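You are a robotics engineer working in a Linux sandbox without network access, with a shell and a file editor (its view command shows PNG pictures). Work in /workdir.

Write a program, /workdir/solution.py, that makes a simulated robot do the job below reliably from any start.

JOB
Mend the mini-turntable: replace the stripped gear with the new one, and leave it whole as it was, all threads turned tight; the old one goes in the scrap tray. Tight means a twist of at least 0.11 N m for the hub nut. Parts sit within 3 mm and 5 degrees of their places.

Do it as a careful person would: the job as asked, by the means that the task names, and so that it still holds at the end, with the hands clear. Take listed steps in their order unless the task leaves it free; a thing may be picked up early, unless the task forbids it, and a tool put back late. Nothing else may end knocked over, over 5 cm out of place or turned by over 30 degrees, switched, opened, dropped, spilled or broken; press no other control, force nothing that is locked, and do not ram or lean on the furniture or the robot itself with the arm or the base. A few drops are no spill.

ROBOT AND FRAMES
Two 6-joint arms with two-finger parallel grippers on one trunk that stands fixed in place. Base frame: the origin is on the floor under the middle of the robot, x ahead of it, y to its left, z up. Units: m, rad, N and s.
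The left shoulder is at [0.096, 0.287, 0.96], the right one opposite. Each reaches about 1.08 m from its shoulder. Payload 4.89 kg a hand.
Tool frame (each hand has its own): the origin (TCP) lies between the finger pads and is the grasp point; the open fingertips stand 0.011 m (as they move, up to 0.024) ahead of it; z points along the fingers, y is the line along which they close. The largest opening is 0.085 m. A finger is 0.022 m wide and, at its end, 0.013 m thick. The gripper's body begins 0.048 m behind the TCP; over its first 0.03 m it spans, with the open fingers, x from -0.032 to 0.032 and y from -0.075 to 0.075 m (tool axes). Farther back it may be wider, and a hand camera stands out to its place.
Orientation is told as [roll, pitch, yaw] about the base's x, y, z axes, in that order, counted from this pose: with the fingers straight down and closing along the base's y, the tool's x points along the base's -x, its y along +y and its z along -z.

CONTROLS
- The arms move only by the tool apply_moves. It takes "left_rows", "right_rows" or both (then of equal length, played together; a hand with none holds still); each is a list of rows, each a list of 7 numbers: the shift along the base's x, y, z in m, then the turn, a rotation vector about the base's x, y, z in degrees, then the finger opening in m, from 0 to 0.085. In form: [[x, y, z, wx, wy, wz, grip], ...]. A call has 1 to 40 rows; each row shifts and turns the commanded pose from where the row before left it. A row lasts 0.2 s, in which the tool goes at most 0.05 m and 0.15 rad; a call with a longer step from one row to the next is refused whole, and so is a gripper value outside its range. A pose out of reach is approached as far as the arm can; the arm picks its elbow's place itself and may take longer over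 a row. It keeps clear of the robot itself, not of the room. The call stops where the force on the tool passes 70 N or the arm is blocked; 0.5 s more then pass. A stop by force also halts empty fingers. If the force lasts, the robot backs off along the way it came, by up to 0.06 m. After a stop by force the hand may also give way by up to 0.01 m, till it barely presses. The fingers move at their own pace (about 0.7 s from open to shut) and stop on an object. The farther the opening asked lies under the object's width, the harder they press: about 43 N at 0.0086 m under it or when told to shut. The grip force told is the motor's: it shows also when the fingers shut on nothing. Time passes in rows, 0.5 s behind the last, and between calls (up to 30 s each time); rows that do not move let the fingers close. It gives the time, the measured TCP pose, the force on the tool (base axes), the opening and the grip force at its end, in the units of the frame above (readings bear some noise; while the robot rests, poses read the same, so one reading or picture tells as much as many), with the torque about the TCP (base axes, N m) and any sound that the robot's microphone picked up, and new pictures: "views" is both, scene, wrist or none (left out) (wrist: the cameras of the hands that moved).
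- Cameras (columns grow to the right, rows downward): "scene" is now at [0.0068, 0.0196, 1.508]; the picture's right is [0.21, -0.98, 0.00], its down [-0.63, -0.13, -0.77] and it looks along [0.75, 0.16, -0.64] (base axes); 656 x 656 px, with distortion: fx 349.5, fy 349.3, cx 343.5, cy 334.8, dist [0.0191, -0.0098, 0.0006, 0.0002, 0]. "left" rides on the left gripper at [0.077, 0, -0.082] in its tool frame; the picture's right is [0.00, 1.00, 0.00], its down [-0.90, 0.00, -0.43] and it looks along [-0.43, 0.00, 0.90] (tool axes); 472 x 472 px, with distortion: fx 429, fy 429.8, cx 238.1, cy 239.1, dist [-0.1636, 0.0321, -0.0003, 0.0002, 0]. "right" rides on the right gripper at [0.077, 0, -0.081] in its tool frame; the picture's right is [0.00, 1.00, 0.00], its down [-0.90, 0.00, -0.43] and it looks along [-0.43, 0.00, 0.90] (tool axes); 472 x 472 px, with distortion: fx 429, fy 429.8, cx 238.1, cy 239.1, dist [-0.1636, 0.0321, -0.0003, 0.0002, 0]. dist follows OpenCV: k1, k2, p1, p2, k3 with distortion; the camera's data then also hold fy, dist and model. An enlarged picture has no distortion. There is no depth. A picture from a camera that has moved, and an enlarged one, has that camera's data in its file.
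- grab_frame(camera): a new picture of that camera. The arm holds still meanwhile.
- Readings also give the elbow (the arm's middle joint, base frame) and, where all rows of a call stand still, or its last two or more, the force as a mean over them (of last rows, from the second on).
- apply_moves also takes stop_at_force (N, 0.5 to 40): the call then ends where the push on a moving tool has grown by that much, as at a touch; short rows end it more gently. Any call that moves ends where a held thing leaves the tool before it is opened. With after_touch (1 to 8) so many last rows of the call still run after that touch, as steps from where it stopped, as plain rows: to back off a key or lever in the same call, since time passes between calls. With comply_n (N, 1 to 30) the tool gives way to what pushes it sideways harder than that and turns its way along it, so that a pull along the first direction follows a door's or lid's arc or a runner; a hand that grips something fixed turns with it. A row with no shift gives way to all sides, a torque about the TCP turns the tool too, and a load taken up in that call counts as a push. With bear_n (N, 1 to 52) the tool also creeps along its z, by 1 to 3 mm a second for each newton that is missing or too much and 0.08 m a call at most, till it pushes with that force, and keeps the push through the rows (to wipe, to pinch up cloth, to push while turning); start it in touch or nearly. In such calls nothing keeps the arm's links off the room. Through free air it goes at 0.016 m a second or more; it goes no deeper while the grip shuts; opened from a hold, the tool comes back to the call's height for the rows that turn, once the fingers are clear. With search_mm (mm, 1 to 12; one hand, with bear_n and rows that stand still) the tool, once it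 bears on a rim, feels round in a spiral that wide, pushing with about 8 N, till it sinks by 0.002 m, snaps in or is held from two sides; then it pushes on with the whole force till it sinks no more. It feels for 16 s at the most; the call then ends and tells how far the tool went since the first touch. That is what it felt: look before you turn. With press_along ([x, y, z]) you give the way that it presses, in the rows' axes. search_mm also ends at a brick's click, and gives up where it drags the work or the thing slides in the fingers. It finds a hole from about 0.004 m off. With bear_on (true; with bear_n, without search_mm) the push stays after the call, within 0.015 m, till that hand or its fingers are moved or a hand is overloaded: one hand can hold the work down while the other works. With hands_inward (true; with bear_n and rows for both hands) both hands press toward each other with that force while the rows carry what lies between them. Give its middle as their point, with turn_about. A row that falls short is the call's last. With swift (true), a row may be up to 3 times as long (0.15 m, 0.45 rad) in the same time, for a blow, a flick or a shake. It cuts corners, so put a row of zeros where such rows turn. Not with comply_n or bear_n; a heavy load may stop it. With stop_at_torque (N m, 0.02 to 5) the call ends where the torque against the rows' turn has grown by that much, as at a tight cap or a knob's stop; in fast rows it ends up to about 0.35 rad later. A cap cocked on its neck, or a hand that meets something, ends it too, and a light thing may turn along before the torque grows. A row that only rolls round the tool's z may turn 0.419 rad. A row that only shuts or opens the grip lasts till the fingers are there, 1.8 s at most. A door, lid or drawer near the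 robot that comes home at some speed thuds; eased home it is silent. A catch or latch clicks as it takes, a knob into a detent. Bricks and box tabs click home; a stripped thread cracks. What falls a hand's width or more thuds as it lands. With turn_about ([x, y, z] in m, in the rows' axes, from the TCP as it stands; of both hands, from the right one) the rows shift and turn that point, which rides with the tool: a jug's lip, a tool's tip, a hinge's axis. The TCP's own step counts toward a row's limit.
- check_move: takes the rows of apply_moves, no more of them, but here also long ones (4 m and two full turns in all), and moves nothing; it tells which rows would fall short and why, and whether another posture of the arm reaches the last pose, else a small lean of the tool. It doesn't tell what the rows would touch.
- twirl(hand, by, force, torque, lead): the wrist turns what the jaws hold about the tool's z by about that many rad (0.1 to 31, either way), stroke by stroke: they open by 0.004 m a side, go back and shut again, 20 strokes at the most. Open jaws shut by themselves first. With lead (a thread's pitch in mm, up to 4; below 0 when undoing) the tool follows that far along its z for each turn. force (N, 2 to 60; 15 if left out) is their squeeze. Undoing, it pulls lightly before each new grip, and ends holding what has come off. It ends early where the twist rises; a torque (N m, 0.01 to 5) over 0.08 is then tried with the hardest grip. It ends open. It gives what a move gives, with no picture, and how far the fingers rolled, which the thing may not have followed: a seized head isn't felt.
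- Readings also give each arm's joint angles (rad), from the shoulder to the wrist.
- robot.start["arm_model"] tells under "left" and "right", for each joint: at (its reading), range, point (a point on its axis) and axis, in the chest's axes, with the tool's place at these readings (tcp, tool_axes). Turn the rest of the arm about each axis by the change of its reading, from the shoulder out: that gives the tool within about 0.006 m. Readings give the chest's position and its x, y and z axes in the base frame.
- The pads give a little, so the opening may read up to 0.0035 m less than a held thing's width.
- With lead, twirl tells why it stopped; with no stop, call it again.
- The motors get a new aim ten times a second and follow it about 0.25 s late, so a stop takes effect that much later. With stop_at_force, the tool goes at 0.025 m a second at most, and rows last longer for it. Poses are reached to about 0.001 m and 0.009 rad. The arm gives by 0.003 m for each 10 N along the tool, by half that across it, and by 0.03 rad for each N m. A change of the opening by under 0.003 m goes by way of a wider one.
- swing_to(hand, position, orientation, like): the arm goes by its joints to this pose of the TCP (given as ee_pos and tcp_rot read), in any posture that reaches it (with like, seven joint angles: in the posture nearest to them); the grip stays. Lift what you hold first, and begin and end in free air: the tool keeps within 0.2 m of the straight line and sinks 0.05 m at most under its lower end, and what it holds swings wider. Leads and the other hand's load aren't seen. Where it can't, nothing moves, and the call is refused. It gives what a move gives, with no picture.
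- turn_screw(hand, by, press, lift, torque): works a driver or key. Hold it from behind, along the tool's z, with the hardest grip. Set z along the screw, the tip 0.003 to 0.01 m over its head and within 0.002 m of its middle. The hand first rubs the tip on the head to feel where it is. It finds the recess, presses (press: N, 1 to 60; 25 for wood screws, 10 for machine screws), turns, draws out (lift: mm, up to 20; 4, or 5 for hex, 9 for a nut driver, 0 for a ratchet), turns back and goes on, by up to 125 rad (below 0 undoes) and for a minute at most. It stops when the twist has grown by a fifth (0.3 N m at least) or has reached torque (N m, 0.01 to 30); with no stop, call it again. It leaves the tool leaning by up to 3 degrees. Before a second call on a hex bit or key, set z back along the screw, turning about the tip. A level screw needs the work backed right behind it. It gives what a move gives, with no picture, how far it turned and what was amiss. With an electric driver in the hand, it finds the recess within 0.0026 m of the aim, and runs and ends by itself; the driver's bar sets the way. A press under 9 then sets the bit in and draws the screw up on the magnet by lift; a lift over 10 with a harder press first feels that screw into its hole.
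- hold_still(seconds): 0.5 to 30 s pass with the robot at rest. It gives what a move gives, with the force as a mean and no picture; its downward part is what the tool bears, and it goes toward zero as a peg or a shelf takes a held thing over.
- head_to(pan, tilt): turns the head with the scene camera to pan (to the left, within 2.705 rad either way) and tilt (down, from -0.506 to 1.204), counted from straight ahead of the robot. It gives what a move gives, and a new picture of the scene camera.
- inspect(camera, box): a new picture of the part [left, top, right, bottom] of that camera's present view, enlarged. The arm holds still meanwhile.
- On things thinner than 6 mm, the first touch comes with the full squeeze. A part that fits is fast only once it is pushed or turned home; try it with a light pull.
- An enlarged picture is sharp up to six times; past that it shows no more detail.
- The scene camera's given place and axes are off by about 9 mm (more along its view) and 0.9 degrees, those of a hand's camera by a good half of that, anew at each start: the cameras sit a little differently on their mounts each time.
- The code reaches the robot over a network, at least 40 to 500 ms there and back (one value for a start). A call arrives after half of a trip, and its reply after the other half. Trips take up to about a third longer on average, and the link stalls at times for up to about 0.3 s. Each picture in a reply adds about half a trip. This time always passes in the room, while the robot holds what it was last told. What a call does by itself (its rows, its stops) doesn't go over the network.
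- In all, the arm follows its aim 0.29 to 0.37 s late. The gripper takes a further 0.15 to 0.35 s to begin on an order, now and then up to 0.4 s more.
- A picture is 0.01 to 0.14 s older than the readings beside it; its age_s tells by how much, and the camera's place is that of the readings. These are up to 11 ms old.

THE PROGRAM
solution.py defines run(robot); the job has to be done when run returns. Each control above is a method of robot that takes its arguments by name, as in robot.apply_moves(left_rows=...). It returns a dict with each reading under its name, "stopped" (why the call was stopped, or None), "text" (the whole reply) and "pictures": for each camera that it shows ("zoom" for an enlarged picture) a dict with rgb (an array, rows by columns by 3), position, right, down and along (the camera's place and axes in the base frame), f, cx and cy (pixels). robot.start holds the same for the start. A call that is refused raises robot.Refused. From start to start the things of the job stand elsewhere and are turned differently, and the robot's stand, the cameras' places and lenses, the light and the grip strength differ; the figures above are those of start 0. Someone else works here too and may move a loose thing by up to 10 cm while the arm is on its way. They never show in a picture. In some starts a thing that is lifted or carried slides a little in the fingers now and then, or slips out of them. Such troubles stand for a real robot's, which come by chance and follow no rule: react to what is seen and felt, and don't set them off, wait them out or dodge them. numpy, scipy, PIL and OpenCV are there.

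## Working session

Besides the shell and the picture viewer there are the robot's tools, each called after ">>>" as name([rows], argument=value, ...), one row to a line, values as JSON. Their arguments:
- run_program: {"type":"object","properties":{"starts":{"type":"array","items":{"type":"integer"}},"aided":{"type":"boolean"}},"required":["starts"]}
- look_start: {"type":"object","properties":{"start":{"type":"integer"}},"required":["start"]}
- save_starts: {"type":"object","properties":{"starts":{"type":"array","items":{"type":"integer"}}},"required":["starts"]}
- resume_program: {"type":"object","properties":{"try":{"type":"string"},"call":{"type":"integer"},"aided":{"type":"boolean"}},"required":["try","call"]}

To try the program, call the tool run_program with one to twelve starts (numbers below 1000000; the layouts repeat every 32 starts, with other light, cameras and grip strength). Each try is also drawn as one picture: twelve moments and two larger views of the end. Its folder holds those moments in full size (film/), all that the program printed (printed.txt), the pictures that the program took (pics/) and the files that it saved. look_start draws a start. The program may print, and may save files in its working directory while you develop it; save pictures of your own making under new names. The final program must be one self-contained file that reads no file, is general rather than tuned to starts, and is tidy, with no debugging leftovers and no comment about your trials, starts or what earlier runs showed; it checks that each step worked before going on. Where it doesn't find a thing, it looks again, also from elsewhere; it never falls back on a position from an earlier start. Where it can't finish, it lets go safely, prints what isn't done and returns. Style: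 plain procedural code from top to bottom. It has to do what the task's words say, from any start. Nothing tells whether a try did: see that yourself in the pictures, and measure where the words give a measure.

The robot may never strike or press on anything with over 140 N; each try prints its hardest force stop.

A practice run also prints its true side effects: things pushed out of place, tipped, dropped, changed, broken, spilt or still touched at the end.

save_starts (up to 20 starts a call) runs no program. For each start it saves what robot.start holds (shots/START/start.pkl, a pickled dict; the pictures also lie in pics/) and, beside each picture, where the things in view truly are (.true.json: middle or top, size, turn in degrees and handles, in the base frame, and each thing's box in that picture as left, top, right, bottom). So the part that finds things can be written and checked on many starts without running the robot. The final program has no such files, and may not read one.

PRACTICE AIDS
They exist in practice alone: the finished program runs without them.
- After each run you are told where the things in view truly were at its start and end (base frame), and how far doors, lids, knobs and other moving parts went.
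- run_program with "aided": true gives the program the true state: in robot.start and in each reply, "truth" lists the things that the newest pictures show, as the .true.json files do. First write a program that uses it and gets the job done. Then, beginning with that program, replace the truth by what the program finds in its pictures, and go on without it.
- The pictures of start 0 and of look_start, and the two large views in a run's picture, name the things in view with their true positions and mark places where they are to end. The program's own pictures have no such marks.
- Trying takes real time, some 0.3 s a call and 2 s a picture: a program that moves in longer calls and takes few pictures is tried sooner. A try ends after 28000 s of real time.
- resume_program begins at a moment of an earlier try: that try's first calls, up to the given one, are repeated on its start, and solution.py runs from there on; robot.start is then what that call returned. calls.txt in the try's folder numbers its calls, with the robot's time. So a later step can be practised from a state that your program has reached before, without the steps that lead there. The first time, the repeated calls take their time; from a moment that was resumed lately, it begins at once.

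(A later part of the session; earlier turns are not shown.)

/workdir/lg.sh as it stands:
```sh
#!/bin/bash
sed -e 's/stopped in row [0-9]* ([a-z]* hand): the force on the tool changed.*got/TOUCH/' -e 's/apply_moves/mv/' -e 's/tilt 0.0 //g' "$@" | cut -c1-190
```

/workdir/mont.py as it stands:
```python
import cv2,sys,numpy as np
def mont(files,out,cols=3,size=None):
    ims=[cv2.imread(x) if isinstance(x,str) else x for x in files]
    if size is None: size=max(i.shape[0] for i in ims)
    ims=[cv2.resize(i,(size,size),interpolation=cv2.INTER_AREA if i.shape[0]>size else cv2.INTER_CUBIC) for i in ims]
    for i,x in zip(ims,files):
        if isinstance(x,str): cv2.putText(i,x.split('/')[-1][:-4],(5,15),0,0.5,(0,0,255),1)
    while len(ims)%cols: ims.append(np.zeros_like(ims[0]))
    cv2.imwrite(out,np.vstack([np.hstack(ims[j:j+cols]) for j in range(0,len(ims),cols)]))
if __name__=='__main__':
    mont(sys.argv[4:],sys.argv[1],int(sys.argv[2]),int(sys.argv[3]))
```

```bash
cd /workdir && ./lg.sh runs/020_start5/log.txt | tail -12; for s in 11 21 24; do echo == $s; grep -B4 "met something" runs/020_start$s/log.txt | ./lg.sh; done
```

```text
[1 1s] board (538.9 -447.0 765.0) yaw -91.5 q[0.47, 0.35, 0.39, 0.32, 0.59]
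[21 40s] calibrated right (550.1 -425.1 765.5) yaw -91.5 [-78.7   1.2  71.1] q[0.94, 0.91, 0.92, 0.9, 0.93]  TRUE [0.55, -0.425] foot 0.837 yaw -90.0 tilt 0
[33 56s] search new gear (427.4 -433.1 765.5) yaw -134.2 q[0.54, 0.6, 0.0, 0.0, 0.02]  TRUE [0.427, -0.433] foot 0.765 yaw -14.0 tilt 0
[33 56s] search tray (517.9 -621.7 765.5) yaw -78.6 q[]  TRUE [0.518, -0.622] foot 0.765 yaw -79.0 tilt 0
[33 56s] UNDO
[36 60s]   axis (550.1 -424.8 765.5) yaw -89.9 q[0.84]  TRUE [0.55, -0.425] foot 0.765 yaw -90.0 tilt 0
[36 60s]   confirm nut True (550.1 -424.8 837.5) yaw -89.9 q[0.89]  TRUE [0.55, -0.425] foot 0.837 yaw -90.0 tilt 0
Not done: the fingers met something on their way down
real 75 s, cpu 14 s, calls 44
== 11
[389 826s]   release (760.6 88.8 815.6) yaw -45.2 tilt 0.2 [-0.8, 0.7, -0.2]
[394 831s]   confirm platter True (760.3 88.7 815.5) yaw -45.2 q[0.91]  TRUE [0.76, 0.089] foot 0.815 yaw -43.0 tilt 0
[394 831s] CARRY nut spindle
[396 833s]   confirm nut True (592.1 75.0 765.7) yaw -45.0 q[0.89]  TRUE [0.592, 0.075] foot 0.765 yaw -179.0 tilt 0
nut: the fingers met something on their way down; trying again
== 21
[120 386s]   release (702.6 -38.4 764.5) yaw -45.2 tilt 0.3 [-0.6, 0.1, 2.3]
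[124 389s]   confirm old gear True (702.4 -38.4 764.6) yaw -45.2 q[0.64]  TRUE [0.701, -0.039] foot 0.765 yaw -45.0 tilt 0
[142 438s] calibrated right (702.4 -38.4 764.8) yaw -45.4 [-74.5   1.1  77.1] q[0.0, 0.6, 0.05, 0.0, 0.0]  TRUE [0.629, 0.041] foot 0.765 yaw -81.0 tilt 0
[144 442s]   confirm old gear True (702.4 -38.1 764.8) yaw -45.3 q[0.61]  TRUE [0.701, -0.039] foot 0.765 yaw -45.0 tilt 0
old gear: the fingers met something on their way down; trying again
== 24
[383 883s]     mv (563.2 174.3 797.2) yaw -14.7 tilt 0.2 w 40.9  TOUCH  [-1.0, 0.4, 0.8] aim (562.6 172.8 803.2) y
[383 883s]   release (563.3 174.4 765.2) yaw -44.7 tilt 0.2 [-1.0, 0.4, 0.8]
[389 890s]   confirm platter True (563.2 174.5 765.2) yaw -44.7 q[0.94]  TRUE [0.563, 0.174] foot 0.765 yaw -45.0 tilt 0
[393 895s]   confirm platter True (563.1 174.1 765.2) yaw -44.7 q[0.94]  TRUE [0.563, 0.174] foot 0.765 yaw -45.0 tilt 0
platter: the fingers met something on their way down; trying again
```

```bash
cd /workdir && cat > lg.sh <<'EOF'
#!/bin/bash
sed -e 's/stopped in row \([0-9]*\) ([a-z]* hand): the held thing left the tool; the commanded pose is now the measured one/SLIP row \1/' -e 's/apply_moves/mv/' -e 's/tilt 0.0 //g' -e 's/ y[a]*$//' -e 's/  */ /g' "$@" | cut -c1-170
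EOF
awk '/CARRY platter spindle/{p=1} p' runs/020_start24/log.txt | grep -v "hold was" | ./lg.sh | head -32; echo ...; awk '/CARRY nut spindle/{p=1} p' runs/020_start24/log.txt | grep -v "hold was" | ./lg.sh | head -34
```

```text
[306 758s] CARRY platter spindle
[309 762s] confirm platter True (562.1 171.5 765.2) yaw -44.7 q[0.95] TRUE [0.562, 0.171] foot 0.765 yaw -45.0 tilt 0
[313 771s] shut left (561.6 170.8 797.2) yaw -14.7 tilt 0.1 w 40.9 33.1
[319 780s] hold True (0.0 0.1 -32.0) yaw -30.0 q[0.86, 0.87] => (795.5 52.1 885.8) yaw -45.7 tilt 0.2 TRUE [0.796, 0.052] foot 0.886 yaw -46.0 tilt 0
[319 780s] axis (796.1 52.8 765.2) yaw -44.9 q[] TRUE [0.796, 0.053] foot 0.765 yaw -45.0 tilt 0
[322 788s] mv (796.4 51.1 872.0) yaw -15.7 tilt 0.2 w 40.9 TOUCH [1.1, 0.2, -2.1] aim (796.1 52.6 885.2)
[324 791s] mv (796.7 49.8 873.2) yaw -15.7 tilt 0.2 w 40.9 TOUCH [-0.5, -0.7, 0.8] aim (796.3 52.4 873.5)
[326 794s] mv (797.7 50.8 873.0) yaw -15.7 tilt 0.2 w 40.9 TOUCH [1.0, 0.8, 0.3] aim (796.0 53.2 873.5)
[328 796s] mv (797.6 49.8 873.0) yaw -15.7 tilt 0.2 w 40.9 TOUCH [-0.2, -0.4, 1.7] aim (795.7 52.3 873.5)
[330 799s] mv (798.5 50.0 873.2) yaw -15.7 tilt 0.2 w 40.9 TOUCH [0.2, -0.6, -0.3] aim (796.6 52.8 873.5)
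[332 802s] mv (796.8 50.3 873.0) yaw -15.7 tilt 0.2 w 40.9 TOUCH [0.9, -0.7, 0.9] aim (795.5 53.1 873.5)
[334 805s] mv (797.6 48.9 873.1) yaw -15.7 tilt 0.2 w 40.9 TOUCH [-0.7, 0.0, -0.4] aim (796.2 52.0 873.5)
[336 808s] mv (797.0 51.5 871.8) yaw -15.7 tilt 0.2 w 40.9 TOUCH [0.4, 0.4, -1.1] aim (796.4 53.4 873.5)
[338 811s] mv (796.0 51.2 871.6) yaw -15.7 tilt 0.2 w 40.9 TOUCH [0.0, 3.1, -1.5] aim (795.3 52.5 873.5)
[340 814s] mv (797.7 49.7 873.2) yaw -15.7 tilt 0.2 w 40.9 TOUCH [0.7, -0.1, 0.7] aim (796.8 52.4 873.5)
[342 818s] mv (796.3 51.1 860.9) yaw -15.7 tilt 0.2 w 40.9 TOUCH [0.4, -0.1, 0.7] aim (795.7 53.6 873.5)
[344 821s] mv (796.9 51.4 860.9) yaw -15.7 tilt 0.2 w 40.9 TOUCH [-0.7, 0.2, 0.2] aim (796.0 53.3 862.4)
[346 823s] mv (796.7 51.3 860.9) yaw -15.7 tilt 0.2 w 40.9 TOUCH [0.4, -0.2, 0.0] aim (795.7 54.1 862.4)
[348 826s] mv (796.4 50.9 861.0) yaw -15.7 tilt 0.2 w 40.9 TOUCH [0.1, 1.1, -0.3] aim (795.3 53.2 862.4)
[350 829s] mv (796.8 51.1 861.0) yaw -15.7 tilt 0.2 w 40.9 TOUCH [0.0, 0.7, -0.8] aim (796.3 53.7 862.4)
[352 832s] mv (796.3 50.9 861.0) yaw -15.7 tilt 0.2 w 40.9 TOUCH [0.2, 0.1, 0.6] aim (795.2 54.0 862.4)
[354 835s] mv (796.3 50.9 861.0) yaw -15.7 tilt 0.2 w 40.9 TOUCH [0.0, 0.5, 0.3] aim (795.8 52.9 862.4)
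[356 838s] mv (797.1 51.5 861.0) yaw -15.7 tilt 0.2 w 40.9 TOUCH [-0.1, 0.5, 0.9] aim (796.1 54.3 862.4)
[358 841s] mv (796.0 51.0 861.1) yaw -15.7 tilt 0.2 w 40.9 TOUCH [-0.4, 0.7, 0.3] aim (794.9 53.4 862.4)
[360 844s] mv (796.8 51.2 861.0) yaw -15.7 tilt 0.2 w 40.9 TOUCH [0.4, 0.5, 0.1] aim (796.5 53.2 862.4)
[362 847s] mv (795.9 51.2 861.1) yaw -15.7 tilt 0.3 w 40.9 TOUCH [-1.0, 0.5, 0.8] aim (795.3 54.5 862.4)
[364 850s] mv (795.8 50.9 861.1) yaw -15.7 tilt 0.2 w 40.9 TOUCH [-0.8, 1.2, 0.0] aim (795.3 52.7 862.4)
[366 853s] mv (797.2 51.6 861.2) yaw -15.7 tilt 0.3 w 40.9 TOUCH [-0.1, 1.4, 0.0] aim (796.6 54.1 862.4)
[368 856s] mv (795.4 51.1 861.2) yaw -15.7 tilt 0.2 w 40.9 TOUCH [0.4, 0.1, 0.5] aim (794.6 53.9 862.4)
[370 859s] mv (796.4 50.9 861.0) yaw -15.7 tilt 0.2 w 40.9 TOUCH [0.4, 0.6, 1.1] aim (796.3 52.6 862.4)
[372 862s] mv (797.0 52.7 861.0) yaw -15.7 tilt 0.3 w 40.9 TOUCH [1.0, 0.3, -1.6] aim (795.9 54.8 862.4)
[374 865s] mv (795.4 51.1 861.3) yaw -15.7 tilt 0.2 w 40.9 TOUCH [-0.8, 0.3, 1.5] aim (794.6 52.8 862.4)
...
[494 1063s] CARRY nut spindle
[497 1067s] confirm nut True (630.4 40.5 765.2) yaw -44.7 q[0.89] TRUE [0.63, 0.04] foot 0.765 yaw -179.0 tilt 0
[500 1074s] shut left (629.7 39.4 791.9) yaw -44.9 tilt 0.3 w 23.9 34.1
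[505 1081s] hold True (-0.9 0.2 -26.7) yaw -0.0 q[0.92, 0.94] => (797.3 52.1 914.3) yaw -44.9 tilt 0.3 TRUE [0.798, 0.052] foot 0.914 yaw -179.0 tilt 0
[505 1081s] axis (794.9 52.8 765.2) yaw -44.9 q[0.91] TRUE [0.795, 0.053] foot 0.765 yaw -45.0 tilt 0
[508 1088s] mv (795.0 52.7 872.1) yaw -44.9 tilt 0.3 w 23.9 TOUCH [2.8, -1.2, -0.6] aim (795.4 52.0 879.8)
[512 1094s] mv (794.7 52.8 870.4) yaw -44.9 tilt 0.2 w 23.9 TOUCH [1.1, 0.9, 1.0] aim (795.4 52.5 873.6)
[514 1097s] mv (795.2 52.3 870.3) yaw -44.9 tilt 0.2 w 23.9 TOUCH [1.2, 0.8, -0.3] aim (795.1 51.6 873.6)
[516 1101s] mv (795.9 52.6 870.3) yaw -44.9 tilt 0.2 w 23.9 TOUCH [-0.6, 0.4, 0.4] aim (796.0 52.1 873.6)
[518 1104s] mv (795.1 53.0 870.5) yaw -44.9 tilt 0.3 w 23.9 TOUCH [-0.3, -0.7, 0.7] aim (794.9 52.4 873.6)
[520 1107s] mv (796.1 52.7 870.4) yaw -44.9 tilt 0.3 w 23.9 TOUCH [0.0, 0.0, 0.6] aim (795.5 51.3 873.6)
[522 1110s] mv (795.7 53.0 870.5) yaw -44.9 tilt 0.4 w 23.9 TOUCH [0.1, -0.8, 0.3] aim (795.8 52.7 873.6)
[524 1114s] mv (795.1 52.5 870.4) yaw -44.9 tilt 0.4 w 23.9 TOUCH [0.6, -0.6, 0.9] aim (794.6 51.8 873.6)
[526 1117s] mv (795.8 52.5 870.6) yaw -44.9 tilt 0.2 w 23.9 TOUCH [0.4, -0.2, 0.4] aim (796.2 51.7 873.6)
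[528 1120s] mv (795.2 53.1 872.2) yaw -44.9 tilt 0.3 w 23.9 TOUCH [-0.3, -0.5, 0.7] aim (795.0 52.9 873.6)
[530 1123s] mv (795.2 52.1 870.3) yaw -45.0 tilt 0.4 w 23.9 TOUCH [0.6, 1.3, 1.1] aim (795.0 51.1 873.6)
[532 1127s] mv (796.1 53.4 870.2) yaw -44.9 tilt 0.3 w 23.9 TOUCH [-1.0, -0.7, 0.2] aim (796.3 52.5 873.6)
[534 1130s] mv (795.2 53.2 870.4) yaw -44.9 tilt 0.3 w 23.9 TOUCH [0.6, -0.5, 0.7] aim (794.3 52.3 873.6)
[536 1133s] mv (795.8 53.1 870.3) yaw -44.9 tilt 0.3 w 23.9 TOUCH [0.2, -0.3, 1.0] aim (796.0 51.0 873.6)
[538 1136s] mv (795.8 53.9 871.2) yaw -45.0 tilt 0.7 w 23.9 TOUCH [-0.7, -4.0, -0.9] aim (795.6 53.2 873.6)
nut: it sticks 0 mm over its seat; trying again
[546 1147s] hold True (-0.5 0.2 -26.7) yaw 0.0 q[0.92, 0.94] => (630.2 41.2 878.2) yaw -45.0 tilt 0.1 TRUE [0.63, 0.041] foot 0.878 yaw -177.0 tilt 0
[550 1155s] mv (629.5 42.1 792.1) yaw -45.0 tilt 0.2 w 23.9 TOUCH [0.1, -0.3, 0.5] aim (630.5 41.4 797.9)
[550 1155s] release (629.3 42.6 765.4) yaw -45.0 tilt 0.2 [0.1, -0.3, 0.5]
[554 1160s] confirm nut True (629.6 42.4 765.2) yaw -45.0 q[0.88] TRUE [0.63, 0.042] foot 0.765 yaw -177.0 tilt 0
[558 1166s] confirm nut True (629.6 42.4 765.2) yaw -45.0 q[0.89] TRUE [0.63, 0.042] foot 0.765 yaw -177.0 tilt 0
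[561 1172s] shut left (629.4 43.4 793.0) yaw -45.0 tilt 0.2 w 24.4 33.7
[567 1182s] hold True (0.4 0.1 -27.8) yaw -0.0 q[0.91, 0.93] => (795.0 53.7 913.1) yaw -45.0 TRUE [0.795, 0.053] foot 0.913 yaw -177.0 tilt 1
[567 1182s] axis (795.3 53.6 765.2) yaw -44.9 q[0.92] TRUE [0.796, 0.053] foot 0.765 yaw -45.0 tilt 0
[570 1188s] mv (796.3 53.4 876.8) yaw -45.0 tilt 0.1 w 24.4 TOUCH [-0.5, -0.3, 0.2] aim (794.9 53.8 881.0)
[572 1190s] mv (796.5 52.2 877.1) yaw -45.0 w 24.4 TOUCH [-0.1, 0.5, 0.3] aim (795.2 53.6 878.3)
[574 1193s] mv (796.4 51.9 877.1) yaw -45.0 w 24.4 TOUCH [0.5, -0.3, 0.8] aim (794.9 54.3 878.3)
[576 1196s] mv (796.2 51.3 877.1) yaw -45.0 w 24.4 TOUCH [0.2, 0.3, 0.5] aim (794.6 53.4 878.3)
[578 1199s] mv (797.3 51.5 877.1) yaw -45.0 tilt 0.1 w 24.4 TOUCH [-1.1, 0.3, 0.5] aim (795.5 53.9 878.3)
```

```bash
cd /workdir && awk '/CARRY platter spindle/{p=1} p' runs/020_start16/log.txt | grep -v "hold was" | ./lg.sh | awk '/ mv /{n++; if(n>5) next} !/ mv /{n=0} {print}' | head -64
```

```text
[220 575s] CARRY platter spindle
[222 578s] confirm platter True (518.3 -125.9 764.9) yaw -89.7 q[0.9] TRUE [0.519, -0.126] foot 0.765 yaw -90.0 tilt 0
[225 585s] shut right (518.8 -125.9 794.4) yaw 30.3 tilt 0.1 w 40.8 27.6
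[230 592s] hold False (-0.9 -0.0 -27.5) yaw -120.0 tilt 8.3 q[0.4, 0.68] => (600.3 -375.4 885.5) yaw -87.9 tilt 8.4 TRUE [0.601, -0.375] foot 0.88 yaw -92.0 tilt 0
platter: it has slid in the fingers; trying again
[234 599s] hold True (-0.9 -0.1 -27.5) yaw -120.0 tilt 8.3 q[0.69, 0.79] => (528.6 -118.4 877.9) yaw -89.9 tilt 0.2 TRUE [0.53, -0.118] foot 0.857 yaw -94.0 tilt 9
[237 606s] mv (523.1 -121.1 797.8) yaw 30.0 tilt 8.6 w 40.8 TOUCH [-0.2, -1.3, -0.8] aim (522.9 -122.5 797.9) 
[238 607s] mv (523.2 -121.1 797.7) yaw 30.0 tilt 8.6 w 40.8 TOUCH [0.0, -0.7, -0.3] aim (522.9 -122.5 797.8) 
[238 607s] release (519.0 -123.7 770.7) yaw -90.0 tilt 0.3 [0.0, -0.7, -0.3]
[244 616s] confirm platter True (520.9 -122.7 764.9) yaw -90.0 q[0.91] TRUE [0.521, -0.123] foot 0.765 yaw -95.0 tilt 0
[248 623s] shut right (521.4 -123.9 794.2) yaw 30.0 tilt 0.4 w 40.7 27.2
[254 632s] hold True (-0.5 -0.1 -29.3) yaw -120.0 q[0.72, 0.69] => (599.6 -376.5 883.9) yaw -87.9 tilt 0.4 TRUE [0.6, -0.376] foot 0.883 yaw -92.0 tilt 1
[254 632s] axis (600.2 -375.3 764.9) yaw -89.8 q[] TRUE [0.6, -0.375] foot 0.765 yaw -90.0 tilt 0
[256 640s] mv (600.4 -375.7 851.4) yaw 32.1 tilt 0.2 w 40.7 TOUCH [0.7, 0.6, 0.0] aim (600.5 -375.0 882.1) 
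[258 642s] mv (600.5 -375.7 851.4) yaw 32.1 tilt 0.3 w 40.7 TOUCH [-1.2, -0.2, -0.8] aim (600.7 -375.4 852.9) 
[260 645s] mv (600.4 -375.6 851.2) yaw 32.1 tilt 0.3 w 40.7 TOUCH [0.4, 0.6, 0.3] aim (600.9 -374.6 852.9) 
[262 647s] mv (600.0 -375.5 851.2) yaw 34.2 tilt 0.3 w 40.7 TOUCH [-0.4, 0.6, 1.3] aim (600.1 -375.0 852.9) 
[264 650s] mv (600.8 -375.7 851.4) yaw 30.2 tilt 0.3 w 40.7 TOUCH [-1.9, 1.0, 0.7] aim (601.1 -375.3 852.9) 
platter: it sticks 7 mm over its seat; trying again
[348 797s] mv (601.4 -374.2 858.6) yaw 2.1 tilt 0.3 w 40.7 TOUCH [-0.7, 0.4, -2.3] aim (601.4 -374.1 904.8) 
[348 797s] release (601.0 -374.2 829.3) yaw -117.9 tilt 0.3 [-0.7, 0.4, -2.3]
[355 806s] confirm platter True (600.3 -375.4 821.9) yaw -117.9 q[0.84] TRUE [0.601, -0.376] foot 0.822 yaw -123.0 tilt 0
[359 814s] shut right (600.9 -375.2 852.8) yaw 2.1 tilt 0.2 w 40.9 27.5
[363 820s] hold True (-0.8 0.1 -30.9) yaw -120.0 q[0.75, 0.77] => (600.2 -375.6 885.3) yaw -88.2 tilt 0.3 TRUE [0.6, -0.375] foot 0.885 yaw -93.0 tilt 0
[363 820s] axis (600.2 -375.3 764.9) yaw -89.8 q[] TRUE [0.601, -0.376] foot 0.765 yaw -90.0 tilt 0
[365 828s] mv (601.2 -375.1 852.7) yaw 31.8 tilt 0.3 w 40.9 TOUCH [-1.1, 0.8, 1.3] aim (601.1 -374.8 884.1) 
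[367 830s] mv (600.4 -375.3 852.5) yaw 31.8 tilt 0.3 w 40.9 TOUCH [0.7, 0.4, 0.0] aim (600.9 -375.4 854.2) 
[369 833s] mv (600.5 -375.2 852.4) yaw 31.8 tilt 0.3 w 40.9 TOUCH [-0.1, 0.3, 0.8] aim (601.2 -374.6 854.2) 
[371 836s] mv (600.4 -375.5 852.3) yaw 33.8 tilt 0.3 w 40.9 TOUCH [-0.6, -0.2, 0.4] aim (600.4 -375.0 854.2) 
[373 838s] mv (601.0 -375.0 852.7) yaw 29.9 tilt 0.2 w 40.9 TOUCH [-0.2, 0.2, 1.4] aim (601.4 -375.3 854.2) 
platter: it sticks 7 mm over its seat; trying again
[456 984s] mv (602.3 -373.7 859.5) yaw 1.8 tilt 0.3 w 40.9 TOUCH [-0.1, -0.2, 0.5] aim (601.6 -374.0 905.0) 
[456 984s] release (601.6 -373.8 828.6) yaw -118.2 tilt 0.3 [-0.1, -0.2, 0.5]
[462 992s] confirm platter True (600.4 -375.1 822.4) yaw -118.2 q[0.8] TRUE [0.601, -0.375] foot 0.822 yaw -123.0 tilt 0
[465 998s] shut right (601.7 -374.7 852.3) yaw 1.8 tilt 0.3 w 40.8 28.1
[469 1004s] hold True (-1.2 -0.0 -29.9) yaw -120.0 q[0.71, 0.67] => (601.2 -375.0 885.0) yaw -88.5 tilt 0.2 TRUE [0.602, -0.375] foot 0.884 yaw -93.0 tilt 0
[469 1004s] axis (600.2 -375.3 764.9) yaw -89.8 q[] TRUE [0.601, -0.375] foot 0.765 yaw -90.0 tilt 0
[471 1012s] mv (600.9 -374.6 852.5) yaw 31.5 tilt 0.2 w 40.8 TOUCH [0.6, -0.4, 1.5] aim (601.2 -374.5 882.7) 
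[473 1014s] mv (601.4 -375.0 852.2) yaw 31.5 tilt 0.3 w 40.8 TOUCH [-0.1, -0.4, 0.3] aim (601.2 -375.1 854.0) 
[475 1017s] mv (601.5 -374.8 852.4) yaw 31.5 tilt 0.2 w 40.8 TOUCH [-0.2, 0.5, 1.1] aim (601.5 -374.3 854.0) 
[477 1019s] mv (600.9 -375.0 852.4) yaw 33.7 tilt 0.3 w 40.8 TOUCH [0.7, 0.0, 0.6] aim (600.7 -374.7 854.0) 
[479 1022s] mv (601.4 -375.1 852.4) yaw 29.6 tilt 0.3 w 40.8 TOUCH [0.1, 0.6, 0.0] aim (601.7 -375.0 854.0) 
platter: it sticks 8 mm over its seat; trying again
[562 1167s] mv (602.6 -373.7 859.5) yaw 1.7 tilt 0.1 w 40.8 TOUCH [-0.3, -1.5, 0.7] aim (602.0 -374.0 904.8) 
[562 1167s] release (601.5 -373.7 829.6) yaw -118.3 tilt 0.1 [-0.3, -1.5, 0.7]
[569 1177s] confirm platter True (600.3 -375.1 822.2) yaw -118.3 q[0.82] TRUE [0.601, -0.375] foot 0.822 yaw -123.0 tilt 0
[572 1183s] shut right (598.7 -375.6 852.0) yaw 1.7 tilt 0.2 w 40.7 27.6
[576 1188s] hold True (1.8 -0.1 -29.8) yaw -120.0 q[0.76, 0.73] => (600.5 -376.1 884.2) yaw -88.3 tilt 0.2 TRUE [0.601, -0.376] foot 0.883 yaw -94.0 tilt 1
[576 1188s] axis (600.2 -375.3 764.9) yaw -89.8 q[] TRUE [0.601, -0.375] foot 0.765 yaw -90.0 tilt 0
[578 1196s] mv (598.3 -376.9 852.2) yaw 31.7 tilt 0.4 w 40.7 TOUCH [0.9, 2.2, -2.5] aim (598.6 -376.4 882.8) 
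[580 1199s] mv (598.4 -376.8 851.8) yaw 31.6 tilt 0.3 w 40.7 TOUCH [0.0, 0.2, 0.6] aim (598.7 -376.5 853.7) 
[582 1202s] mv (598.9 -376.1 852.0) yaw 31.6 tilt 0.2 w 40.7 TOUCH [0.0, -0.8, 0.4] aim (599.0 -375.8 853.7) 
[584 1204s] mv (598.5 -376.8 851.9) yaw 33.6 tilt 0.3 w 40.7 TOUCH [-0.1, 0.0, 1.4] aim (598.2 -376.3 853.7) 
[586 1207s] mv (598.8 -376.7 851.9) yaw 29.7 tilt 0.2 w 40.7 TOUCH [-0.7, -0.5, 0.7] aim (599.1 -376.4 853.7) 
platter: it sticks 8 mm over its seat; trying again
[670 1354s] mv (599.9 -376.4 858.9) yaw 2.0 tilt 0.3 w 40.7 TOUCH [-1.1, 0.5, 0.1] aim (599.0 -374.6 904.7) 
[670 1354s] release (601.6 -376.4 829.1) yaw -118.0 tilt 0.3 [-1.1, 0.5, 0.1]
[677 1364s] confirm platter True (600.3 -375.3 822.1) yaw -118.0 q[0.85] TRUE [0.6, -0.375] foot 0.822 yaw -124.0 tilt 0
[680 1370s] shut right (600.2 -375.1 853.5) yaw 2.0 tilt 0.3 w 40.6 27.7
[684 1376s] hold True (-0.1 0.0 -31.4) yaw -120.0 q[0.74, 0.68] => (599.6 -374.9 885.1) yaw -88.1 tilt 0.3 TRUE [0.6, -0.374] foot 0.885 yaw -94.0 tilt 0
[684 1376s] axis (600.2 -375.3 764.9) yaw -89.8 q[] TRUE [0.601, -0.375] foot 0.765 yaw -90.0 tilt 0
[687 1384s] mv (601.8 -376.3 860.4) yaw 31.8 tilt 0.3 w 40.6 TOUCH [0.2, 0.0, -0.2] aim (600.5 -375.4 884.3) 
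[689 1386s] mv (601.9 -376.5 860.4) yaw 31.8 tilt 0.3 w 40.6 TOUCH [0.1, 0.1, 0.7] aim (600.3 -375.7 861.9) 
[691 1389s] mv (601.1 -376.0 859.3) yaw 31.8 tilt 0.3 w 40.6 TOUCH [-1.3, -0.3, -0.7] aim (600.6 -374.9 861.9) 
```

```bash
cd /workdir && grep -E "confirm (new|old) gear|confirm bridge" runs/020_start16/log.txt | ./lg.sh | tail -6; awk '/^\[684/{p=1} p' runs/020_start16/log.txt | grep -v "hold was" | ./lg.sh | head -22; awk '/^\[471/{p=1} p' runs/020_start16/log.txt | ./lg.sh | head -46 | awk '{print $4,$5,$6,$8}' | tr '\n' ';'; echo; for s in 2 8 10 11 18 21; do echo; echo == $s;  awk '/CARRY platter spindle/{p=1} /CARRY nut spindle/{p=0} p' runs/020_start$s/log.txt | grep " apply_moves " | ./lg.sh | awk '{print $4,$5,$6,$8}' | head -14| tr '\n' ';'; grep -E "confirm new gear|confirm platter" runs/020_start$s/log.txt | tail -3 | awk '{print $4,$5, $(NF-2)}' | tr '\n' ';'; done
```

```text
[140 438s] confirm new gear False (516.6 -551.7 764.9) yaw -125.4 q[0.0, 0.57] TRUE [0.517, -0.552] foot 0.765 yaw -156.0 tilt 0
[143 443s] confirm new gear False (516.8 -551.5 764.9) yaw -96.3 q[0.62] TRUE [0.517, -0.552] foot 0.765 yaw -156.0 tilt 0
[145 445s] confirm new gear True (516.6 -551.8 764.9) yaw -96.1 q[0.63] TRUE [0.517, -0.552] foot 0.765 yaw -156.0 tilt 0
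[165 481s] confirm new gear True (599.6 -375.9 789.9) yaw -89.1 q[0.5] TRUE [0.6, -0.376] foot 0.79 yaw -150.0 tilt 0
[167 485s] confirm bridge True (649.3 -212.1 764.9) yaw -90.2 q[0.82] TRUE [0.649, -0.212] foot 0.765 yaw -90.0 tilt 0
[202 542s] confirm bridge True (600.6 -376.3 800.9) yaw -89.8 q[0.86] TRUE [0.6, -0.376] foot 0.801 yaw -90.0 tilt 0
[684 1376s] hold True (-0.1 0.0 -31.4) yaw -120.0 q[0.74, 0.68] => (599.6 -374.9 885.1) yaw -88.1 tilt 0.3 TRUE [0.6, -0.374] foot 0.885 yaw -94.0 tilt 0
[684 1376s] axis (600.2 -375.3 764.9) yaw -89.8 q[] TRUE [0.601, -0.375] foot 0.765 yaw -90.0 tilt 0
[687 1384s] mv (601.8 -376.3 860.4) yaw 31.8 tilt 0.3 w 40.6 TOUCH [0.2, 0.0, -0.2] aim (600.5 -375.4 884.3) 
[689 1386s] mv (601.9 -376.5 860.4) yaw 31.8 tilt 0.3 w 40.6 TOUCH [0.1, 0.1, 0.7] aim (600.3 -375.7 861.9) 
[691 1389s] mv (601.1 -376.0 859.3) yaw 31.8 tilt 0.3 w 40.6 TOUCH [-1.3, -0.3, -0.7] aim (600.6 -374.9 861.9) 
[693 1393s] mv (600.9 -375.7 846.5) yaw 31.8 tilt 0.2 w 40.6 TOUCH [-0.1, 1.0, -0.3] aim (599.8 -375.3 861.9) 
[693 1393s] release (600.8 -375.7 815.1) yaw -88.2 tilt 0.2 [-0.1, 1.0, -0.3]
[698 1399s] confirm platter True (600.8 -375.7 814.7) yaw -88.2 q[0.83] TRUE [0.601, -0.376] foot 0.815 yaw -94.0 tilt 0
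[698 1399s] CARRY nut spindle
[700 1402s] confirm nut True (475.4 -265.4 764.9) yaw -89.7 q[0.91] TRUE [0.476, -0.265] foot 0.765 yaw 150.0 tilt 0
[703 1408s] shut right (475.4 -265.0 790.3) yaw 30.6 tilt 0.3 w 24.0 27.7
[708 1415s] hold True (-0.2 -0.2 -25.4) yaw -120.0 q[0.87, 0.89] => (600.5 -374.5 913.2) yaw -89.9 TRUE [0.601, -0.374] foot 0.913 yaw 150.0 tilt 2
[708 1415s] axis (600.5 -375.8 764.9) yaw -89.8 q[0.82] TRUE [0.601, -0.375] foot 0.765 yaw -90.0 tilt 0
[711 1421s] mv (603.2 -374.7 874.2) yaw 30.6 w 24.0 TOUCH [0.4, 0.2, 0.6] aim (601.0 -375.4 878.3) 
[713 1423s] mv (602.4 -375.7 874.2) yaw 30.6 w 24.0 TOUCH [0.0, -0.5, 0.9] aim (600.6 -375.9 875.7) 
[715 1426s] mv (603.1 -374.8 874.2) yaw 30.6 w 24.0 TOUCH [0.0, 1.1, 1.0] aim (600.9 -375.2 875.7) 
[717 1428s] mv (603.4 -375.8 874.1) yaw 30.6 w 24.0 TOUCH [1.3, -0.4, 0.4] aim (600.1 -375.6 875.7) 
[719 1431s] mv (604.8 -375.7 873.9) yaw 30.6 w 24.0 TOUCH [-1.0, -0.8, 1.0] aim (601.1 -375.9 875.7) 
[721 1434s] mv (603.1 -374.8 874.0) yaw 30.6 w 24.0 TOUCH [0.1, 0.0, 0.4] aim (600.5 -374.9 875.7) 
[723 1436s] mv (603.7 -375.9 873.8) yaw 30.6 w 23.9 TOUCH [-0.3, 0.5, 1.5] aim (600.2 -376.1 875.7) 
[725 1439s] mv (604.3 -375.1 874.0) yaw 30.6 w 23.9 TOUCH [0.5, 0.6, 1.2] aim (601.3 -375.3 875.7) 
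[727 1442s] mv (601.7 -374.8 874.0) yaw 30.6 w 23.9 TOUCH [0.1, 0.2, 0.4] aim (599.9 -375.2 875.7) 
(600.9 -374.6 852.5) 31.5;(601.4 -375.0 852.2) 31.5;(601.5 -374.8 852.4) 31.5;(600.9 -375.0 852.4) 33.7;(601.4 -375.1 852.4) 29.6;(600.8 -374.6 852.3) 31.8;(601.0 -375.1 852.1) 35.7;(601.7 -374.9 852.4) 27.7;(601.0 -374.9 852.3) 31.6;(601.2 -375.1 852.2) 37.7;(601.6 -374.6 852.5) 25.8;(600.7 -375.1 852.2) 37.9;(601.5 -374.8 852.4) 25.8;(600.9 -374.3 852.4) 40.5;(601.3 -375.4 852.3) 23.0;(601.6 -374.6 852.2) 40.5;(600.9 -375.3 852.3) 22.7;(601.1 -375.0 852.5) 43.6;(601.0 -375.1 852.5) 19.7;(600.7 -375.0 852.5) 43.5;(601.2 -375.2 852.4) 19.7;(600.6 -374.6 852.5) 46.6;(601.0 -375.5 852.4) 16.7;(600.9 -374.1 852.3) 46.6;(600.6 -375.3 852.3) 16.5;(601.4 -374.8 852.3) 49.6;(600.8 -374.8 852.5) 13.8;(600.6 -375.2 852.5) 49.9;(601.6 -374.8 852.4) 13.8;(600.6 -374.2 852.2) 52.6;(601.3 -375.4 852.3) 10.9;(600.7 -374.0 852.4) 52.7;(600.5 -374.7 852.5) 10.4;(600.3 -374.1 852.3) 55.4;(600.6 -374.1 852.4) 8.0;(600.8 -374.3 852.7) 55.7;(601.1 -374.5 852.3) 7.9;(600.2 -374.1 852.3) 58.5;(601.1 -375.4 852.4) 4.7;(600.7 -373.7 852.4) 58.7;(600.9 -375.1 852.2) 4.8;(600.9 -374.0 852.4) 61.7;(600.7 -374.5 852.3) 1.9;(601.0 -374.6 852.5) 61.6;(601.5 -374.5 852.5) 1.2;8 mm over seat;;

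== 2
(761.2 229.6 851.7) -14.5;(761.0 229.6 845.1) -14.5;new gear 136.0;platter True -45.0;platter True -45.0;
== 8
(762.2 158.0 859.2) -16.5;(763.0 157.0 860.7) -16.5;(762.0 158.2 859.0) -16.5;(761.9 157.8 858.9) -16.5;(763.1 157.2 860.4) -16.5;(761.9 157.8 859.1) -16.5;(763.0 156.8 860.4) -16.5;(762.3 157.9 859.0) -16.5;(761.8 157.7 846.5) -16.5;new gear -105.0;platter True -45.0;platter True -47.0;
== 10
(796.6 123.2 859.0) -15.5;(796.1 122.8 857.5) -15.5;new gear -165.0;platter True -45.0;platter True -46.0;
== 11
(760.2 89.8 859.4) -15.2;(760.9 88.7 852.2) -15.3;(761.2 88.9 852.1) -15.2;(761.2 89.0 852.2) -15.2;(761.0 89.0 852.2) -13.4;(761.2 88.7 852.3) -17.3;(760.9 89.0 852.2) -15.7;(761.0 89.0 852.1) -11.5;(761.1 88.9 852.3) -19.6;(760.7 88.7 852.3) -15.5;(761.3 89.0 852.2) -9.3;(761.0 89.2 852.1) -21.3;(760.9 88.8 852.4) -9.4;(761.1 88.9 852.1) -21.2;platter True -43.0;platter True -43.0;platter True -43.0;
== 18
(796.5 52.8 858.6) -16.0;(797.5 52.3 860.0) -16.0;(796.7 52.6 858.8) -16.0;(796.9 52.5 853.2) -16.0;(796.7 52.1 853.5) -16.0;(796.5 52.4 853.4) -16.0;(796.2 52.3 853.6) -13.9;(796.7 52.2 853.9) -17.7;new gear -165.0;platter True -45.0;platter True -45.0;
== 21
new gear 75.0;platter True -45.0;platter True -45.0;
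```

```bash
cd /workdir && ls runs/020_start7/cam_18*.png runs/020_start7/cam_16*.png; python3 mont.py v/a.png 3 472 runs/020_start7/cam_180.png runs/020_start7/cam_168.png runs/020_start6/cam_215.png
```

```text
runs/020_start7/cam_166.png
runs/020_start7/cam_168.png
runs/020_start7/cam_180.png
```

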